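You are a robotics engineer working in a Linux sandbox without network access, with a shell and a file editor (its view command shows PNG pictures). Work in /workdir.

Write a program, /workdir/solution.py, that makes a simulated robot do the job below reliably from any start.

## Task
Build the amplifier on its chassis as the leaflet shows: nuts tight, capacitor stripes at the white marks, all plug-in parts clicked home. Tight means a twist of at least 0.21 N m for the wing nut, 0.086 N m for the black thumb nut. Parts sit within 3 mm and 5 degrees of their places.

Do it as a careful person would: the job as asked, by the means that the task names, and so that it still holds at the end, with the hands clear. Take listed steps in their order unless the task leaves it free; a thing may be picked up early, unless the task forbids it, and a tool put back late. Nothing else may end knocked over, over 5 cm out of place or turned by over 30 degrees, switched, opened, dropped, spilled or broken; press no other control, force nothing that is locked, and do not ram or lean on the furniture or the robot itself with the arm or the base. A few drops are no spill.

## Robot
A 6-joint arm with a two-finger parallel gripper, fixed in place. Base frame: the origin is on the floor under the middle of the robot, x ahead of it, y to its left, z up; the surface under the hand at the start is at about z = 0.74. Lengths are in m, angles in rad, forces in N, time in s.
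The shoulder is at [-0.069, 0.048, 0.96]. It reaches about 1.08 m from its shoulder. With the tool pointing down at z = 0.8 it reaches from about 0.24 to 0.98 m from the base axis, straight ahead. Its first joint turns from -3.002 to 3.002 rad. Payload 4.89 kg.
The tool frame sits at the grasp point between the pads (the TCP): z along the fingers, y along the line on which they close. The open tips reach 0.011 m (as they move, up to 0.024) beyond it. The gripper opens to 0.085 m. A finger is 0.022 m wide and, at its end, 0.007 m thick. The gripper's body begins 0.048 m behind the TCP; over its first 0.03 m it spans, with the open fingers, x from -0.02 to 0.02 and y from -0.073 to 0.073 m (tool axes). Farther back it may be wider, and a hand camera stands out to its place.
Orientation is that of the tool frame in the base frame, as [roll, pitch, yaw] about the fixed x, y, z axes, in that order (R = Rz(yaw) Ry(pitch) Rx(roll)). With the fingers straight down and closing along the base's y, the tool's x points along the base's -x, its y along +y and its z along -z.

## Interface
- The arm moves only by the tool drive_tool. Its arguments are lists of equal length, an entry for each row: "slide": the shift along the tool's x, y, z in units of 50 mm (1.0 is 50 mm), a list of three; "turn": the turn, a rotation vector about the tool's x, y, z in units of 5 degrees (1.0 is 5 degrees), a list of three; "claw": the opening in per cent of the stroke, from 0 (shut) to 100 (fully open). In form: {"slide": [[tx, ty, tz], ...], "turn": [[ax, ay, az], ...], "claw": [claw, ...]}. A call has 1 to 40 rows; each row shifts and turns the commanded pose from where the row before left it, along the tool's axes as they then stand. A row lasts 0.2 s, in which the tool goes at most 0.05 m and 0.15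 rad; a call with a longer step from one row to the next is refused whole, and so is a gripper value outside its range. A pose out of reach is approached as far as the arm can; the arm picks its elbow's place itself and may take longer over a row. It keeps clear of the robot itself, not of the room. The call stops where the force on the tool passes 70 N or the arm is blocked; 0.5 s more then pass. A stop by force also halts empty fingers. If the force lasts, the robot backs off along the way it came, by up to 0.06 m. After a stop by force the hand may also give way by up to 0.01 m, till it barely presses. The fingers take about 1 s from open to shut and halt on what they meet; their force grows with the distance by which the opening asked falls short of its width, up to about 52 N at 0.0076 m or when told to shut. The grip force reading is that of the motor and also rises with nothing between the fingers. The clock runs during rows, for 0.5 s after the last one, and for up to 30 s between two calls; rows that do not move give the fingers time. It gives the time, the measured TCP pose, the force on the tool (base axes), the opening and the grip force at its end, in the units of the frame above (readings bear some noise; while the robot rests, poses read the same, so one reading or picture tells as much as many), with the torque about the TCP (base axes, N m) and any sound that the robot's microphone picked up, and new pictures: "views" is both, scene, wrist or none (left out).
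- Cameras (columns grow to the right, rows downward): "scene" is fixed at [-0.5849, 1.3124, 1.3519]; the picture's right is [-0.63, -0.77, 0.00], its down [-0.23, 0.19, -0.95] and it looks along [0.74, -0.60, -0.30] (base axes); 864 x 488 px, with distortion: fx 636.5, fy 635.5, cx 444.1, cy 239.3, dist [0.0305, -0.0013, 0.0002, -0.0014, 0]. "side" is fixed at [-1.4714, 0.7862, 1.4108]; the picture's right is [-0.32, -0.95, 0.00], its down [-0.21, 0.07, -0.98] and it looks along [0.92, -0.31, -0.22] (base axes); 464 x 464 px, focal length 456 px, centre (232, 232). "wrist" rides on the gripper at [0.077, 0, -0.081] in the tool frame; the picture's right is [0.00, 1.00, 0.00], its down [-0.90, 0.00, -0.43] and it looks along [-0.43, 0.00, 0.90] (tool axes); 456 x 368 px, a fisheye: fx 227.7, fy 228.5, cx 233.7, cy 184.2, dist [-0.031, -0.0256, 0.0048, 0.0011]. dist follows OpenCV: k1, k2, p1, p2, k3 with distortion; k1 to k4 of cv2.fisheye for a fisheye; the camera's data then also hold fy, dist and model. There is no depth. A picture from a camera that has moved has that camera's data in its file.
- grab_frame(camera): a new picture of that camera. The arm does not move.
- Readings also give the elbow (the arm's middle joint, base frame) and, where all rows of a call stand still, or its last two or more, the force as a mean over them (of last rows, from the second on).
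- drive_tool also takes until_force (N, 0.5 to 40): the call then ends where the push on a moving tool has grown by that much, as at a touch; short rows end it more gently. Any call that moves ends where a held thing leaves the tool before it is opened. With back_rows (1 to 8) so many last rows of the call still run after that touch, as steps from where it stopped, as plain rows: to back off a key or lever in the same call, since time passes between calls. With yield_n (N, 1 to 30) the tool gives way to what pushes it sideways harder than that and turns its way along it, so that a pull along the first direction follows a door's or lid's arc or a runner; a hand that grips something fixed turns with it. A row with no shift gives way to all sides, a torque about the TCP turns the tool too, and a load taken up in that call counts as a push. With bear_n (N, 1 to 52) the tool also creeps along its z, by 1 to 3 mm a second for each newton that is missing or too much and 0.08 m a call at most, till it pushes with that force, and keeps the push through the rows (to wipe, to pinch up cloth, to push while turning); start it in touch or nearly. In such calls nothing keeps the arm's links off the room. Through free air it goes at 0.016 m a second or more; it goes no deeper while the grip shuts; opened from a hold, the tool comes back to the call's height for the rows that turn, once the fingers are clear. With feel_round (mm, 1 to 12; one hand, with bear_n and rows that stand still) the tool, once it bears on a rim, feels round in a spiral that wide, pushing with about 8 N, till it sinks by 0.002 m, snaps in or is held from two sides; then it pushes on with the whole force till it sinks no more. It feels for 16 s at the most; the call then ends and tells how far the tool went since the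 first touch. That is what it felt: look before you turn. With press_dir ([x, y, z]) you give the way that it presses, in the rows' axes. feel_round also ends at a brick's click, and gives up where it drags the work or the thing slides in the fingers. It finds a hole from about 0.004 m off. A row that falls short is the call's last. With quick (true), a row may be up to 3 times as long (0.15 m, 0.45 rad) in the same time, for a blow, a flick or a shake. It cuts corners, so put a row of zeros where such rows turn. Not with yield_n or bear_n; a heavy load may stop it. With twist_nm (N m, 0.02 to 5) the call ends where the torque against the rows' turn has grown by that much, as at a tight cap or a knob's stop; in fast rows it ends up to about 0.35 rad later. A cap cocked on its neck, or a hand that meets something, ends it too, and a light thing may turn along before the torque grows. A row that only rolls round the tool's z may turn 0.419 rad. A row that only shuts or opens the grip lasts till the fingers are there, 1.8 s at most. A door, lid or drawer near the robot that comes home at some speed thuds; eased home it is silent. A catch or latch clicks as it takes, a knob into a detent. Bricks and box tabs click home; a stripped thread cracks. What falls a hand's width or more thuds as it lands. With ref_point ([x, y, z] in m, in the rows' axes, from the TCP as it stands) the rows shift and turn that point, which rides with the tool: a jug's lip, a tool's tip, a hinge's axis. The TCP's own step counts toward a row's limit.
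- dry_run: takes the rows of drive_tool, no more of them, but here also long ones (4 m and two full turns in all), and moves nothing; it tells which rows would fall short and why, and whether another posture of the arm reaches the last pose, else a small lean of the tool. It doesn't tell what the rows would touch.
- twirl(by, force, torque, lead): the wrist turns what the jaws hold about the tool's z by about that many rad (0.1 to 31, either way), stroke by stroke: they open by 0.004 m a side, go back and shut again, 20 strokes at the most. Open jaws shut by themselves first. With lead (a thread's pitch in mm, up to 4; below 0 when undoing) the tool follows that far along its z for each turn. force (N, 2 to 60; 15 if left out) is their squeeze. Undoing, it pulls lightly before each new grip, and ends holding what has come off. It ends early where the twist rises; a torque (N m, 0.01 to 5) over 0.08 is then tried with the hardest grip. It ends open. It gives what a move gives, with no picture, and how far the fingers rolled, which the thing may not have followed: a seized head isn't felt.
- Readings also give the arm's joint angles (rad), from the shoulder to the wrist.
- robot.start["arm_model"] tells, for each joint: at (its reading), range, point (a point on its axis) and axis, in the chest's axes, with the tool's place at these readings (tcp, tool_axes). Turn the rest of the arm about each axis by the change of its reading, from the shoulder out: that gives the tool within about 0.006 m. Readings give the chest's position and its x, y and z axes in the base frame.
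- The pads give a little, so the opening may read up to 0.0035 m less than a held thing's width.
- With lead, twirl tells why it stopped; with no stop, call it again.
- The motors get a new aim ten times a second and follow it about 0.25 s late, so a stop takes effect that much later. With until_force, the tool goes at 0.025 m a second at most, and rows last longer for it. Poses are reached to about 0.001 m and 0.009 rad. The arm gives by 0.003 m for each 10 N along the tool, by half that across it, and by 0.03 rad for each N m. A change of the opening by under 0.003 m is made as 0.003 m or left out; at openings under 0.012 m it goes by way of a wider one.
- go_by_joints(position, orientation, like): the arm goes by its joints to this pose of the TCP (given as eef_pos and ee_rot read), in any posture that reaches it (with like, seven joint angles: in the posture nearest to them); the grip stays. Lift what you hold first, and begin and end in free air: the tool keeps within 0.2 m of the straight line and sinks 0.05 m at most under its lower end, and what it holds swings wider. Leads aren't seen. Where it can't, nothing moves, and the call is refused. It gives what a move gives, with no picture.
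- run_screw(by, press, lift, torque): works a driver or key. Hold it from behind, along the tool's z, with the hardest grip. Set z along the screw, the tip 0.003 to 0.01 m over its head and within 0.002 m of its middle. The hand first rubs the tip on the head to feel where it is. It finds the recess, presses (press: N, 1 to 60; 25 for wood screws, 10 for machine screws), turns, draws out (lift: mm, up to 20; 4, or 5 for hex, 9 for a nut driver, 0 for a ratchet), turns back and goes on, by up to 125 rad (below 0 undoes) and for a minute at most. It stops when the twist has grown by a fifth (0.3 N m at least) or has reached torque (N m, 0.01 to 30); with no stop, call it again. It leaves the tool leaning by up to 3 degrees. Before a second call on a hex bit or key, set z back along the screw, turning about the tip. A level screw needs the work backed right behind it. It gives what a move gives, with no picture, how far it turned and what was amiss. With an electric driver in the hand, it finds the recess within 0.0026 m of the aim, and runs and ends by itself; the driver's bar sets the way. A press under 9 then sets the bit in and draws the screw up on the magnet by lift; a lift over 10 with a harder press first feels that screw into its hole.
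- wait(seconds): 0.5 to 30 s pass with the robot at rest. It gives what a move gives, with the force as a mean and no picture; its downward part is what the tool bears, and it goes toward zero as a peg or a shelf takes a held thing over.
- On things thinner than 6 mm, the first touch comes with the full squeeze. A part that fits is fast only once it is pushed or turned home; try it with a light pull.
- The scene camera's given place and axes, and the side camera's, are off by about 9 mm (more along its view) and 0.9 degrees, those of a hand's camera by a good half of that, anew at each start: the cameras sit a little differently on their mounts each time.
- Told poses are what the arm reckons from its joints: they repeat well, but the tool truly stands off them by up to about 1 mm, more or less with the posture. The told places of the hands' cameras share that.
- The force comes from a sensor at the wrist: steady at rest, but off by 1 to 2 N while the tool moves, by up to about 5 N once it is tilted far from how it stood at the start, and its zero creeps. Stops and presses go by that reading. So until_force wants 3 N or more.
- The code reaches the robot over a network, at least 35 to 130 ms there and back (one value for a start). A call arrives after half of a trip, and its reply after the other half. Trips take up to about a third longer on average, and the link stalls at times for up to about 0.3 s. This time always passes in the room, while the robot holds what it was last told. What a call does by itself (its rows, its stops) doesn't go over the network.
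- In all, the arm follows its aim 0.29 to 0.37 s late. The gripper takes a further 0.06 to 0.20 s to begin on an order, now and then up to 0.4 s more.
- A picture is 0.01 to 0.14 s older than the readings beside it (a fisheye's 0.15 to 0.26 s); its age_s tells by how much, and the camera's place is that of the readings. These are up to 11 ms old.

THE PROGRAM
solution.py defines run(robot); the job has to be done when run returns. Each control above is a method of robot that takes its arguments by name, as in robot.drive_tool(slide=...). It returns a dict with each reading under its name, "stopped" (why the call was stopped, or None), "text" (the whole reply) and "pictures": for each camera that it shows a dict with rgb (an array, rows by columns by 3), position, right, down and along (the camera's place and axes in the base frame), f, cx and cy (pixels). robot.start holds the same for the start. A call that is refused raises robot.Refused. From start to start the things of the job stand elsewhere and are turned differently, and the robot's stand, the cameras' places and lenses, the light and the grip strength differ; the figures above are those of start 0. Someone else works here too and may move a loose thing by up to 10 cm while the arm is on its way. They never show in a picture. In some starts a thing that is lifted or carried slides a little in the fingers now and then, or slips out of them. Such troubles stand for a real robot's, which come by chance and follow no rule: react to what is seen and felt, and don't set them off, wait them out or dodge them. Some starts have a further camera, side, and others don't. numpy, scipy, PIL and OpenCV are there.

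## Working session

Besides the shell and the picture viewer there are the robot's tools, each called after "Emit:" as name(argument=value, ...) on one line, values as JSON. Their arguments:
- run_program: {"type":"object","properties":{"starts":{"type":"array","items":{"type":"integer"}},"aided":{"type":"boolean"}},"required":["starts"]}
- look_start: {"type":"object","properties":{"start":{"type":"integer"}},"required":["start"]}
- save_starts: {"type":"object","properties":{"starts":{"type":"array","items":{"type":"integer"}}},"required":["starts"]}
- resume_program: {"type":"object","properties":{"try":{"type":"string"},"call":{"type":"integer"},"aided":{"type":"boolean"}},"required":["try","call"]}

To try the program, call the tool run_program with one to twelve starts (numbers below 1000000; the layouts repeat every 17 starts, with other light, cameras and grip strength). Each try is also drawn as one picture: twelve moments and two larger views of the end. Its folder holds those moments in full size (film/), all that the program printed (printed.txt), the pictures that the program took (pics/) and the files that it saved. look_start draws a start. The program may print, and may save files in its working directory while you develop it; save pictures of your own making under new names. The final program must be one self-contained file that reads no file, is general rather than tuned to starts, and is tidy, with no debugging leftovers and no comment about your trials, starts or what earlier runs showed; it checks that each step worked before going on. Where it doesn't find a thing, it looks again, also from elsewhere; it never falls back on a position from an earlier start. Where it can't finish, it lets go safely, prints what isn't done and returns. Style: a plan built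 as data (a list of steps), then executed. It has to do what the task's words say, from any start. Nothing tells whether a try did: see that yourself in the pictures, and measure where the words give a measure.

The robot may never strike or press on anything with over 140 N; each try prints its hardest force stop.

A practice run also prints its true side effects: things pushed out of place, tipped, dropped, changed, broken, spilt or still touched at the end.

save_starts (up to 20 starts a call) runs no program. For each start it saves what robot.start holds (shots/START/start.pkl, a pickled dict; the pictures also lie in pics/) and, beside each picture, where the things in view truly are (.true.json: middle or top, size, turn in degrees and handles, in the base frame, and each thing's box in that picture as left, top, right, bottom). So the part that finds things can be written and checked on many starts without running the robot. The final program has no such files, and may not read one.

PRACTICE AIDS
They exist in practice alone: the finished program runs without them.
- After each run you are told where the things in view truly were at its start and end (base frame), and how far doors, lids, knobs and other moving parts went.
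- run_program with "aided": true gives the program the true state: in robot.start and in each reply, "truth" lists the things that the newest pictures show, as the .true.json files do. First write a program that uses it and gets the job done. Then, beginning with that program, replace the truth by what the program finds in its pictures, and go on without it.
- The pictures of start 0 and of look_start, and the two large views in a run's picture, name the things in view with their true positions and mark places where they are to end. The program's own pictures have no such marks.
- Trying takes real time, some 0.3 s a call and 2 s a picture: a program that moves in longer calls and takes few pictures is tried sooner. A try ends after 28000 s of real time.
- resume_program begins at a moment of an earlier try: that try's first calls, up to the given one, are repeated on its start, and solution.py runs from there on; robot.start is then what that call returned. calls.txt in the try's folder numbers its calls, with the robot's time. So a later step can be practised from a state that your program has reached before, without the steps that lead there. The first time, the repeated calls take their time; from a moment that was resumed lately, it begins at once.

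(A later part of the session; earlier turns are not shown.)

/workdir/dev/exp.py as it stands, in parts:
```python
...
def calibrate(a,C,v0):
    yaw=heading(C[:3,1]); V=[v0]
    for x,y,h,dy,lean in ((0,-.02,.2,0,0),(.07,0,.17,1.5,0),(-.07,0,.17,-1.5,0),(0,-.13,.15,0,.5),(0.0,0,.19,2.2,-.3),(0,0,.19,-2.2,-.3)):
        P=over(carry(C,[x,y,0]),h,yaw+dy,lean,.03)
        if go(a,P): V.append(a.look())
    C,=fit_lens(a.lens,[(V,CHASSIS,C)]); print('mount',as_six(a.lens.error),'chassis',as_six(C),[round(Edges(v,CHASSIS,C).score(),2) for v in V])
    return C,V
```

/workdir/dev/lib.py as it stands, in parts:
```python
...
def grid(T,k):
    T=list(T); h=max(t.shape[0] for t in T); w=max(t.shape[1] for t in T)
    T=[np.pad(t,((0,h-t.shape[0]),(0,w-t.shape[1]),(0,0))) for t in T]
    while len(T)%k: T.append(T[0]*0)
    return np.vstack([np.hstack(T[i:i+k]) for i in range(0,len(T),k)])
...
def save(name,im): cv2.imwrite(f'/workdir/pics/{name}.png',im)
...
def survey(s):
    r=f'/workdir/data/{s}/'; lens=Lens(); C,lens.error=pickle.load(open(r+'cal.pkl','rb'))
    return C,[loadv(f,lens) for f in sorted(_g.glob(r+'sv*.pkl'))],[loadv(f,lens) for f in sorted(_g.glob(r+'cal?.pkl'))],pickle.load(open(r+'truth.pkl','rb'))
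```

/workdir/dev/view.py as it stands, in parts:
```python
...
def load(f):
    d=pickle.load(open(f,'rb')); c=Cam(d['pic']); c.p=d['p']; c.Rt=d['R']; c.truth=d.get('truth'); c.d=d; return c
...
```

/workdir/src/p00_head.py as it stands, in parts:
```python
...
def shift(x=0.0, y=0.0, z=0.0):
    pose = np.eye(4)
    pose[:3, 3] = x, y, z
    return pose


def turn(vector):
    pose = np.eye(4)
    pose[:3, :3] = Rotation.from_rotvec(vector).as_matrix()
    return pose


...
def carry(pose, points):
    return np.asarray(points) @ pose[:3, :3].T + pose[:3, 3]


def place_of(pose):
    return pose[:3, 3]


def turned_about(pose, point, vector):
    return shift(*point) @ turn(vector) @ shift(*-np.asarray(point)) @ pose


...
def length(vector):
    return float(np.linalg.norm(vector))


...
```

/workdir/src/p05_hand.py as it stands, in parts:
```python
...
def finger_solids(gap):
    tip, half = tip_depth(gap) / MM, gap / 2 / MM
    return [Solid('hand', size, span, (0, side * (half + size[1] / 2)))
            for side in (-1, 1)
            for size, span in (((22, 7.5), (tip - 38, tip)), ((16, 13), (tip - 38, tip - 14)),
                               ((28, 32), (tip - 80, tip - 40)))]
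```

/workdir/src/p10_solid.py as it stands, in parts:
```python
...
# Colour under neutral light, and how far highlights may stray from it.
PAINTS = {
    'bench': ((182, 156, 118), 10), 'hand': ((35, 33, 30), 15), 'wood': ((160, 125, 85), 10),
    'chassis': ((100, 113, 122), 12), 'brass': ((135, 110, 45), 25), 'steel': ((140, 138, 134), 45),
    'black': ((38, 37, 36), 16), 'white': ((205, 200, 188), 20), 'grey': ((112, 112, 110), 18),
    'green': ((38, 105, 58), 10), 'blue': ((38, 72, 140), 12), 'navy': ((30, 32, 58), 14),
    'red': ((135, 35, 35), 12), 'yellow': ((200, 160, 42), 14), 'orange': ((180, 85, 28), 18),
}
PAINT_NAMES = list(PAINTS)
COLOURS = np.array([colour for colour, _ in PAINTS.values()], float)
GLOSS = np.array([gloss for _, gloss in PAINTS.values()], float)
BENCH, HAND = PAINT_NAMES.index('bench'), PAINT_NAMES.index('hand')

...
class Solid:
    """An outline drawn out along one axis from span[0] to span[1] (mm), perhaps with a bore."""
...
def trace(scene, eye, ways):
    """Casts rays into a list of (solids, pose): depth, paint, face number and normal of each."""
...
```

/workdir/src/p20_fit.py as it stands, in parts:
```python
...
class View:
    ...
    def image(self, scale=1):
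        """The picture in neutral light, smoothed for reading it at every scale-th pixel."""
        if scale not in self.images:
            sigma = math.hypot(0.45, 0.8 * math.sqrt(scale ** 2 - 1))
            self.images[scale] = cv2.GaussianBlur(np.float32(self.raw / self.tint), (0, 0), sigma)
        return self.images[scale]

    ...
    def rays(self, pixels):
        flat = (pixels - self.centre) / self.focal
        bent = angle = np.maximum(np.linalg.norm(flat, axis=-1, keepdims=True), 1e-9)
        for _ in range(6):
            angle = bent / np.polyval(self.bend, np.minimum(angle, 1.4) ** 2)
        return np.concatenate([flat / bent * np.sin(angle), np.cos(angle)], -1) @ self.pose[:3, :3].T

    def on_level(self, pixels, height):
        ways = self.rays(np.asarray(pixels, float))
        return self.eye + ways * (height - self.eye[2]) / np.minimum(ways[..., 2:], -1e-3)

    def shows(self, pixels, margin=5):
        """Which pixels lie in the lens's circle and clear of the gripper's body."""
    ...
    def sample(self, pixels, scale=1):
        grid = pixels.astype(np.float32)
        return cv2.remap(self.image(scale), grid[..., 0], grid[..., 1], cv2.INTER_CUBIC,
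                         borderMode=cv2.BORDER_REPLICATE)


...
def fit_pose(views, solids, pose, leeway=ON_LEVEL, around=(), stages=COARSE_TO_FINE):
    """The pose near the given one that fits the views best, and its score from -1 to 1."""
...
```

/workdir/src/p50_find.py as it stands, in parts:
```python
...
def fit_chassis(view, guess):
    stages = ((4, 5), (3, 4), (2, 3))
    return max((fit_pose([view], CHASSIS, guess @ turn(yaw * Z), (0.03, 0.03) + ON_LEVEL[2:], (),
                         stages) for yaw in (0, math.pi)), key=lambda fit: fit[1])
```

View /workdir/pics/a.png

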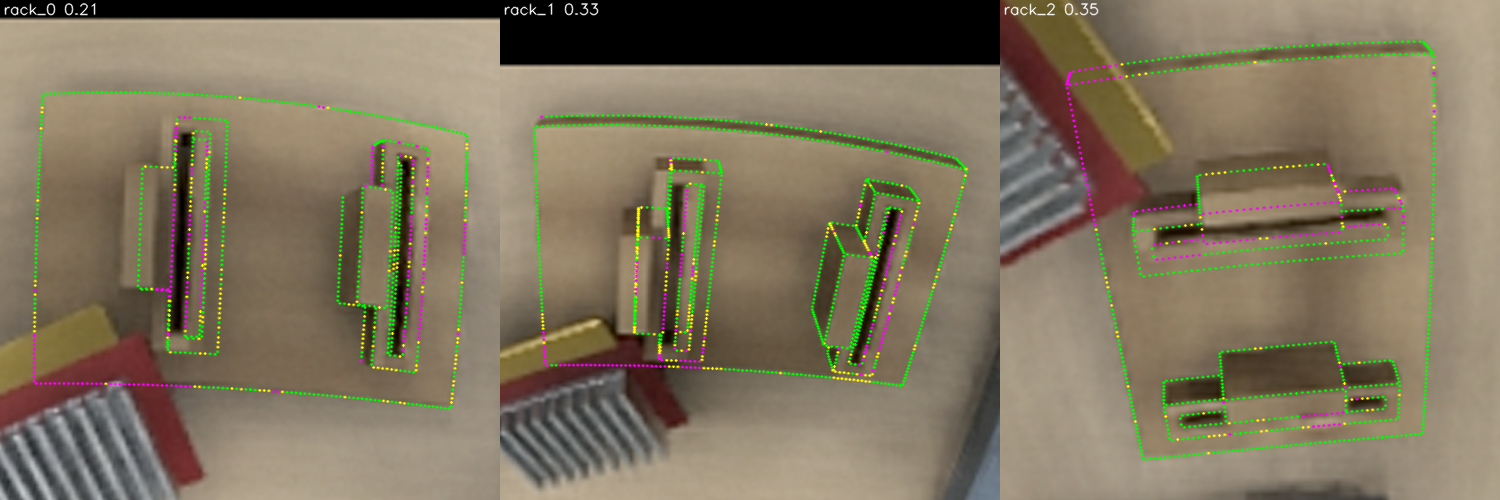

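```bash
cd /workdir && cat > src/p30_models.py <<'E'
# ---------------------------------------------------------------- the kit (millimetres)

UPRIGHT, INVERTED = np.eye(4), turn(math.pi * X)
X_UP, X_DOWN = turn(-90 * DEG * Y), turn(90 * DEG * Y)
Y_UP, Y_DOWN = turn(90 * DEG * X), turn(-90 * DEG * X)
SPINS = 24


class Grip:
    """Two opposite faces of a part: the axis through them, their distance and their extent."""

    def __init__(self, axis, width, corner, opposite):
        self.axis, self.width = axis, width * MM
        steps = [np.linspace(a, b, 1 if a == b else 7) for a, b in zip(corner, opposite)]
        self.patch = np.array(list(itertools.product(*steps))) * MM


@dataclass(eq=False)
class Kind:
    """A part's frame has its origin under its middle and z along the way it is put on.

    twins: how many turns about z leave it the same; two_ended: so does turning it over;
    cylinder: it can be gripped from all round; stances: the ways it can rest on the bench.
    """
    name: str
    solids: list
    grips: list = ()
    stances: tuple = (UPRIGHT,)
    twins: int = 1
    two_ended: bool = False
    cylinder: bool = False

    def __post_init__(self):
        self.corners = np.vstack([solid.corners for solid in self.solids])
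        self.middle = (self.corners.min(0) + self.corners.max(0)) / 2
        self.radius = np.linalg.norm(self.corners - self.middle, axis=1).max()

    def middle_at(self, pose):
        return carry(pose, self.middle)

    def lowest(self, pose):
        return carry(pose, self.corners)[:, 2].min()

    def highest(self, pose):
        return carry(pose, self.corners)[:, 2].max()

    def resting(self, orientation, place, level):
        """The pose with this orientation whose middle is over a place and that rests on a level."""
        pose = shift(*-self.middle_at(orientation)) @ orientation
        return shift(place[0], place[1], level - self.lowest(pose)) @ pose

    def same_as(self, pose):
        """All poses in which the part fills the same place."""
        ends = [pose] + [pose @ turned_about(UPRIGHT, self.middle, math.pi * X)] * self.two_ended
        return [end @ turn(k * math.tau / self.twins * Z) for end in ends for k in range(self.twins)]


STUDS = [(x, y) for x in (-96, 96) for y in (-61, 61)]
BOARD_X, BOLT_X = 47, -118
WING_OUTLINE = np.array([(1.2, 5), (8.7, 5), (15.8, 11), (15.6, 16), (6, 16)])
STRIPE = [(6, -3), (11.9, -4.2), (12.8, 0), (11.9, 4.2), (6, 3)]
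POTS = (-20, 5, 30)

CHASSIS = Kind('chassis', [
    Solid('chassis', (323, 163), (4, 8), sharp=False),
    Solid('chassis', (324, 3), (4, 39.5), (0, 80.5)),
    Solid('chassis', (324, 3), (4, 17.5), (0, -80.5)),
    *[Solid('chassis', (3, 158), (4, 17.5), (x, 0)) for x in (-160.5, 160.5)],
    *[Solid('brass', 9.4, (8, 20), (BOARD_X + x, y)) for x, y in STUDS],
    *[Solid('steel', 3.5, (20, 28), (BOARD_X + x, y)) for x, y in STUDS],
    Solid('steel', 4.2, (8, 53), (BOLT_X, 0)),
    *[Solid(paint, 9.8, (82, 94), (27.6, 50 + 24 * k), axis=1)
      for k, paint in enumerate(('red', 'black', 'red', 'black'))]])
PAD = Kind('rubber pad', [Solid('black', 56, (0, 4), bore=6.3)],
           [Grip(Y, 56, (0, 0, 0), (0, 0, 4))], twins=SPINS, two_ended=True, cylinder=True)
RING = Kind('ring transformer', [
    Solid('orange', 57.5, (2.5, 27.5), bore=10), Solid('black', 22.8, (0, 30.3), bore=7.5)],
    [Grip(Y, 57.5, (0, 0, 8), (0, 0, 22))], twins=SPINS, two_ended=True, cylinder=True)
DISC = Kind('clamp disc', [Solid('steel', 48, (0, 4), bore=6.2)],
            [Grip(Y, 48, (0, 0, 0), (0, 0, 4))], twins=SPINS, two_ended=True, cylinder=True)
WING_NUT = Kind('wing nut', [
    Solid('steel', 12, (0, 9), bore=4), Solid('steel', WING_OUTLINE, (-1.75, 1.75), axis=1),
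    Solid('steel', WING_OUTLINE[::-1] * (1, -1), (-1.75, 1.75), axis=1)],
    [Grip(X, 32, (0, 0, 6), (0, 0, 15.5))], (Y_UP, UPRIGHT, INVERTED), twins=2)
BOARD = Kind('main board', [
    Solid('green', (210, 140), (0, 2)),
    *[Solid('black', 32, (2, 10), (-15, y), bore=26) for y in (-40, 40)],
    *[Solid('white', (5, 10), (2, 10), (3, y)) for y in (-40, 40)],
    Solid('fins', (20, 12), (2, 26), (-15, 0)),
    Solid('black', (36, 20), (2, 8), (-66, 28), bore=(30, 14)),
    Solid('black', (38, 38), (2, 5), (-66, -30)),
    *[Solid('steel', (6, 2.8), (5, 12.5), (-66 + x, -30 + y + side))
      for x in (-13, 13) for y in (-11, 11) for side in (-5.1, 5.1)],
    *[Solid('white', (10, 48), (2, 10), (x, 30), bore=(3, 41)) for x in (30, 68)],
    *[Solid('white', (15, 29), (2, 7), (x, -34), bore=(9, 23)) for x in (22, 74)]],
    [Grip(Y, 12, (-25, 0, 10), (-5, 0, 26)), Grip(X, 20, (-15, -6, 10), (-15, 6, 26))])
THUMB_NUT = Kind('thumb nut', [
    Solid('black', 9.2, (0, 8.2), bore=4), Solid('black', 16, (8.2, 20), bore=4)],
    [Grip(Y, 16, (0, 0, 8.5), (0, 0, 20))], (X_UP, UPRIGHT, INVERTED), twins=SPINS, cylinder=True)
FUSE = Kind('fuse', [
    Solid('white', 5.6, (6.5, 25.5)), Solid('steel', 6.2, (0, 6.5)), Solid('steel', 6.2, (25.5, 32))],
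    [Grip(Z, 32, (-2, -2, 16), (2, 2, 16))], (X_UP,), twins=SPINS, two_ended=True, cylinder=True)
RELAY = Kind('relay', [Solid('black', (29, 13), (0, 4)), Solid('blue', (29, 13), (4, 27))],
             [Grip(X, 29, (0, -6, 8), (0, 6, 27)), Grip(Y, 13, (-10, 0, 8), (10, 0, 27))],
             (Y_UP, UPRIGHT, X_UP, INVERTED), twins=2)
COVER = Kind('fuse cover', [Solid('yellow', (45, 45), (0, 19))],
             [Grip(Y, 45, (-10, 0, 4), (10, 0, 19))], twins=4)
CAPACITOR = Kind('capacitor', [
    Solid('navy', 24.8, (0, 40)), Solid('white', STRIPE, (2.5, 40.2))],
    [Grip(Y, 25, (0, 0, 10), (0, 0, 40))], (X_UP, UPRIGHT, INVERTED), cylinder=True)
CARD = Kind('amplifier card', [
    Solid('gold', (1.8, 40), (0, 8)), Solid('red', (1.8, 50), (8, 44)),
    Solid('fins', (12.5, 38), (16, 43), (7.15, 0))],
    [Grip(Y, 38, (2, 0, 17), (13, 0, 42))], (X_UP, X_DOWN))
CONTROL = Kind('control board', [
    Solid('blue', (80, 30), (9, 11)), Solid('yellow', (7, 22), (11, 21), (-35, 0)),
    *[Solid('black', (8, 22), (0, 9), (x, 0)) for x in (-26, 26)],
    *[Solid('steel', (13, 13), (11, 18.4), (x, 0)) for x in POTS],
    *[Solid('steel', 6, (18.4, 31), (x, 0)) for x in POTS]],
    [Grip(Y, 13, (-1, 0, 12.5), (11, 0, 18.4))])
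GREY_KNOB, ORANGE_KNOB = (
    Kind(f'{paint} knob', [Solid(paint, 15.6, (0, 16))], [Grip(Y, 16, (0, 0, 2), (0, 0, 12))],
         (UPRIGHT, X_UP), twins=SPINS, cylinder=True) for paint in ('grey', 'orange'))

DISC_REST = Kind('disc rest', [
    Solid('wood', (60, 140), (0, 7)), *[Solid('wood', 20, (7, 20), (0, y)) for y in (-43, 43)]],
    twins=2)
FUSE_REST = Kind('fuse rest', [
    Solid('wood', (40, 60), (0, 6)),
    *[Solid('wood', (6, 3), (6, 13.5), (x, y + side))
      for x in (-13, 13) for y in (-16, 16) for side in (-5.3, 5.3)]], twins=2)
CARD_RACK = Kind('card rack', [
    Solid('wood', (90, 64), (0, 8)),
    *[Solid('wood', (9.6, 48.5), (8, 16), (x, 0), bore=(3, 42)) for x in (-27.5, 17.5)],
    *[Solid('wood', (6, 24), (8, 24), (x, 0)) for x in (-19.7, 25.3)]])
LEAFLET = Kind('leaflet', [Solid('paper', [(0, 0), (190, 0), (146, 265)], (-212, 212), axis=0)])
E
python - <<'E'
s=open('/workdir/src/p10_solid.py').read()
s=s.replace("""'orange': ((180, 85, 28), 18),
""","""'orange': ((180, 85, 28), 18),
    'fins': ((140, 138, 134), 45), 'gold': ((170, 140, 40), 20), 'paper': ((215, 212, 205), 20),
""")
open('/workdir/src/p10_solid.py','w').write(s)
s=open('/workdir/src/p50_find.py').read()
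s=s.replace("fit_pose([view], CHASSIS,","fit_pose([view], CHASSIS.solids,")
s+='''

# ---------------------------------------------------------------- recognising parts

def likelihoods(colours):
    """The log-likelihood of every paint (last axis) for colours, over that of an unknown one."""
    result = np.empty(colours.shape[:-1] + (len(COLOURS),), np.float32)
    for k, colour in enumerate(0.9 * COLOURS):
        cover = 0.27 ** 2 * np.outer(colour, colour) + GLOSS[k] ** 2 + np.eye(3) * TINGE[k] ** 2
        error = colours - colour
        misfit = ((error @ np.linalg.inv(cover)) * error).sum(-1)
        result[..., k] = 13 - 4.5 * np.log1p(misfit / 6) - 0.5 * np.linalg.slogdet(cover)[1]
    return result


def agreement(colours):
    """From 0 to 1 for every paint: whether the colours may be of it."""
    odds = likelihoods(colours)
    return 1 / (1 + np.exp(np.maximum(odds.max(-1, keepdims=True), 0) - odds - 2))


class Window:
    """The pixels of a view around a point, in which a thing of some radius is sought."""

    def __init__(self, view, point, radius, reach, around=()):
        self.view, self.point = view, point
        per_metre = view.focal[0] / length(point - view.eye)
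        self.step = max(0.8, radius * per_metre / 18)
        self.reach = int(reach * per_metre / self.step + 1)
        half = int(1.1 * radius * per_metre / self.step + 4) + self.reach
        pixels = view.pixels(point) + self.step * np.mgrid[-half:half + 1, -half:half + 1].T
        self.inner = (slice(self.reach, -self.reach),) * 2
        ways = view.rays(pixels)
        self.ways = ways[self.inner]
        hand = (finger_solids(view.gap), view.tool)
        behind = trace([hand, *around], view.eye, ways.reshape(-1, 3))[1].reshape(ways.shape[:2])
        shown = view.shows(pixels, 2) & (cv2.dilate(np.uint8(behind == HAND), np.ones((3, 3))) == 0)
        self.shown = shown[self.inner].mean()
        self.paints = agreement(view.sample(pixels, 1 if self.step < 2 else 2))
        self.paints[~shown] = 0.4
        self.ground = np.maximum(np.take_along_axis(self.paints, behind[..., None], -1)[..., 0],
                                 self.paints[..., [BENCH, WOOD]].max(-1))

    def match(self, kind, pose):
        """How alike the kind looks here, from 0 to 1, and the pose slid to where it does most."""
        depth, paint, _, _ = trace([(kind.solids, pose)], self.view.eye, self.ways.reshape(-1, 3))
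        paint = np.where(np.isfinite(depth), paint, -1).reshape(self.ways.shape[:2])
        body = np.uint8(paint >= 0)
        if not body.any():
            return 0.0, pose

        def mean(picture, mask):
            return cv2.matchTemplate(np.ascontiguousarray(picture), np.float32(mask / mask.sum()),
                                     cv2.TM_CCORR)

        masks = {k: paint == k for k in np.unique(paint) if k >= 0}
        weights = {k: mask.sum() ** 0.6 for k, mask in masks.items()}
        inside = sum(weights[k] * mean(self.paints[..., k], mask) for k, mask in masks.items())
        rim = cv2.dilate(body, np.ones((5, 5))) > body
        own = self.paints[..., [k for k in masks if k != WOOD] or [WOOD]].max(-1)
        outside = mean(np.maximum(self.ground, 0.7 * (1 - own)) * (1 - 0.5 * own), rim)
        scores = inside / sum(weights.values()) * outside
        slide = (np.array(np.unravel_index(scores.argmax(), scores.shape))[::-1] - self.reach) * self.step
        middle = kind.middle_at(pose)
        offset = self.view.on_level(self.view.pixels(middle) + slide, middle[2]) - middle
        return float(scores.max()), shift(*offset) @ pose


def orientations(kind, stances):
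    """A kind's orientations on a level, as far as they look different."""
    for stance in stances:
        twins = kind.twins if abs(stance[2, 2]) > 0.9 else 1 + kind.two_ended
        for yaw in np.arange(0, 360 / twins, 15):
            yield turn(yaw * DEG * Z) @ stance


def recognise(view, kind, point, level, reach, around=(), stances=None):
    """Scores and poses of a kind that rests on a level about where a point is seen, best first."""
    window = Window(view, point, kind.radius, reach, around)
    found = []
    for orientation in orientations(kind, stances or kind.stances):
        height = kind.middle_at(kind.resting(orientation, point, level))[2]
        place = view.on_level(view.pixels(point), height)
        found.append(window.match(kind, kind.resting(orientation, place, level)))
    return sorted(found, key=lambda match: -match[0])
'''
open('/workdir/src/p50_find.py','w').write(s)
s=open('/workdir/src/p10_solid.py').read()
s=s.replace("BENCH, HAND = PAINT_NAMES.index('bench'), PAINT_NAMES.index('hand')","TINGE = np.full(len(PAINTS), 9.0)\nBENCH, HAND, WOOD = (PAINT_NAMES.index(name) for name in ('bench', 'hand', 'wood'))")
open('/workdir/src/p10_solid.py','w').write(s)
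E
sed -i 's/CHASSIS,C)/CHASSIS.solids,C)/g' dev/exp.py
cat >> dev/lib.py <<'E'
TRUE={'rubber pad':PAD,'ring transformer':RING,'clamp disc':DISC,'green main board':BOARD,'wing nut':WING_NUT,'black thumb nut':THUMB_NUT,'yellow fuse cover':COVER,'blue relay':RELAY,'striped capacitor':CAPACITOR,'red amplifier card':CARD,'blue control board':CONTROL,'grey ribbed knob':GREY_KNOB,'orange ribbed knob':ORANGE_KNOB,'white ceramic fuse':FUSE,'disc rest':DISC_REST}
E
cat > dev/paints.py <<'E'
from lib import *
# poses from the truth + own fit; colour samples per paint
S={k:[] for k in range(len(PAINTS))}; out=[]
def collect(v,kind,P,around=()):
    px=v.pixels(carry(P,kind.corners)); lo=np.floor(px.min(0))-8; hi=px.max(0)+8
    g=np.mgrid[lo[0]:hi[0],lo[1]:hi[1]].T
    if g.size>2e5: return
    _,p,_,n=trace([(kind.solids,P),(finger_solids(v.gap),v.tool),*around],v.eye,v.rays(g.reshape(-1,2))); p=p.reshape(g.shape[:2]); col=v.sample(g); sh=v.shows(g)
    for k in np.unique(p):
        m=(cv2.erode(np.uint8(p==k),np.ones((2 if k else 5,)*2))>0)&sh
        if k==WOOD and kind is DISC_REST or k!=WOOD:
            c=col[m]
            if len(c): S[k].append(c[np.random.choice(len(c),min(len(c),60))])
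for s in range(17):
    C,V,K,truth=survey(s)
    for v in K[1:]: collect(v,CHASSIS,C)
    T=[]
    for t in truth:
        if t['name'] not in TRUE: continue
        kind=TRUE[t['name']]; c=np.array(t['centre']); lev=t['foot_top_z'][0]
        vs=sorted([v for v in V+K if v.shows(v.pixels(c),15)],key=lambda v:length(v.eye-c))[:3]
        if not vs: print('unseen',s,t['name']); continue
        if kind is FUSE: lev=.7503
        if t['tilt']%90 and kind is CARD: continue
        if t['tilt']==0 or kind is FUSE: P=kind.resting(turn(t['yaw']*DEG*Z)@(X_UP if kind is FUSE else UPRIGHT),c,lev)
        else:
            P=recognise(vs[0],kind,c,lev,.002,stances=kind.stances[:1])[0][1]; P=kind.resting(P,c,lev)
            P,_=fit_pose(vs,kind.solids,P,(.0005,.0005,1e-6,1e-6,1e-6,.3))
        T.append((kind,P,vs))
    for kind,P,vs in T:
        for v in vs: collect(v,kind,P,[(k.solids,p) for k,p,_ in T if k is not kind and length(place_of(p)-place_of(P))<.1])
    out.append([(k.name,P) for k,P,_ in T])
pickle.dump(out,open('/workdir/dev/poses.pkl','wb')); pickle.dump(S,open('/workdir/dev/samples.pkl','wb'))
E
cat > dev/paints2.py <<'E'
from lib import *
from scipy.optimize import minimize
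S=pickle.load(open('/workdir/dev/samples.pkl','rb'))
for k,c in S.items():
    if not c: continue
    c=np.vstack(c).astype(float)[:20000]
    def nll(x):
        col=x[:3]; cov=.27**2*np.outer(col,col)+x[3]**2+np.eye(3)*x[4]**2; e=c-col; m=((e@np.linalg.inv(cov))*e).sum(1)
        return -np.log(np.exp(-4.5*np.log1p(m/6)-.5*np.linalg.slogdet(cov)[1])+np.exp(-15)).mean()
    r=minimize(nll,np.r_[np.median(c,0),10,7],method='Nelder-Mead',options=dict(maxiter=800))
    print(PAINT_NAMES[k],len(c),(r.x[:3]/.9).round(),np.abs(r.x[3:]).round(1),'was',COLOURS[k],round(-r.fun+13,2))
E
cd dev; time python paints.py; python paints2.py
```

```text
unseen 0 blue control board
bench 20000 [178. 151. 114.] [10.8  1.1] was [182. 156. 118.] 5.8
hand 7683 [56. 51. 44.] [18.3  0.7] was [35. 33. 30.] 5.46
wood 720 [126.  98.  67.] [8.8 1. ] was [160. 125.  85.] 5.7
chassis 4080 [91. 97. 99.] [17.   1.3] was [100. 113. 122.] 6.36
brass 4080 [80. 69. 36.] [13.5  1.3] was [135. 110.  45.] 4.54
steel 17368 [142. 139. 132.] [18.   4.7] was [140. 138. 134.] 3.39
black 19323 [53. 49. 43.] [8.7 4.3] was [38. 37. 36.] 4.19
white 10992 [191. 185. 169.] [34.9  3.5] was [205. 200. 188.] 3.92
grey 4706 [121. 115. 106.] [24.6  4.7] was [112. 112. 110.] 3.83
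green 3060 [49. 87. 55.] [8.1 2.9] was [ 38. 105.  58.] 4.59
blue 5757 [ 65.  87. 135.] [33.7  2.2] was [ 38.  72. 140.] 2.64
navy 6395 [63. 57. 55.] [17.7  5.3] was [30. 32. 58.] 3.71
red 7644 [118.  54.  44.] [21.4  4.5] was [135.  35.  35.] 3.11
yellow 5486 [186. 153.  61.] [26.2  3.1] was [200. 160.  42.] 2.88
orange 3840 [155.  90.  46.] [17.5  3. ] was [180.  85.  28.] 3.44
fins 8828 [122. 120. 113.] [27.8  5.1] was [140. 138. 134.] 3.05
gold 5346 [159. 128.  59.] [9.4 2.4] was [170. 140.  40.] 3.22
real	0m15.376s
user	0m19.416s
sys	0m0.338s
```

```bash
cd /workdir && python - <<'E'
s=open('/workdir/src/p10_solid.py').read()
i=s.index('PAINTS = {'); j=s.index('PAINT_NAMES')
s=s[:i]+'''PAINTS = {
    'bench': ((182, 156, 118), 8), 'hand': ((40, 37, 33), 15), 'wood': ((140, 108, 72), 7),
    'chassis': ((96, 105, 111), 14), 'brass': ((110, 92, 42), 20), 'steel': ((148, 146, 140), 42),
    'black': ((48, 45, 41), 13), 'white': ((196, 190, 176), 22), 'grey': ((118, 114, 108), 20),
    'green': ((45, 96, 57), 11), 'blue': ((55, 82, 136), 26), 'navy': ((54, 51, 53), 17),
    'red': ((122, 48, 41), 19), 'yellow': ((192, 156, 55), 22), 'orange': ((165, 88, 40), 18),
    'fins': ((126, 124, 118), 36), 'gold': ((160, 130, 55), 12), 'paper': ((205, 200, 192), 15),
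}
'''+s[j:]
s=s.replace("TINGE = np.full(len(PAINTS), 9.0)\n","")
open('/workdir/src/p10_solid.py','w').write(s)
s=open('/workdir/src/p50_find.py').read()
s=s.replace("np.eye(3) * TINGE[k] ** 2","np.eye(3) * 4.5 ** 2")
open('/workdir/src/p50_find.py','w').write(s)
E
cat > dev/t.py <<'E'
from lib import *
T=[];U=[]
for s,i in ((2,5),(2,0),(1,6),(8,6),(4,8),(15,7)):
    C,V,K,truth=survey(s); v=V[i]
    o=likelihoods(v.image()); k=o.argmax(-1); pal=COLOURS.copy(); pal[WOOD]=(90,50,0)
    im=pal[k]; im[o.max(-1)<0]=(255,0,255)
    T.append(np.vstack([v.raw[:300,:,::-1],im[:300,:,::-1].astype(np.uint8)]))
save('a',cv2.resize(grid(T,3),None,fx=1.35,fy=1.35))
E
cd dev; python t.py
```

```text
(no output)
```

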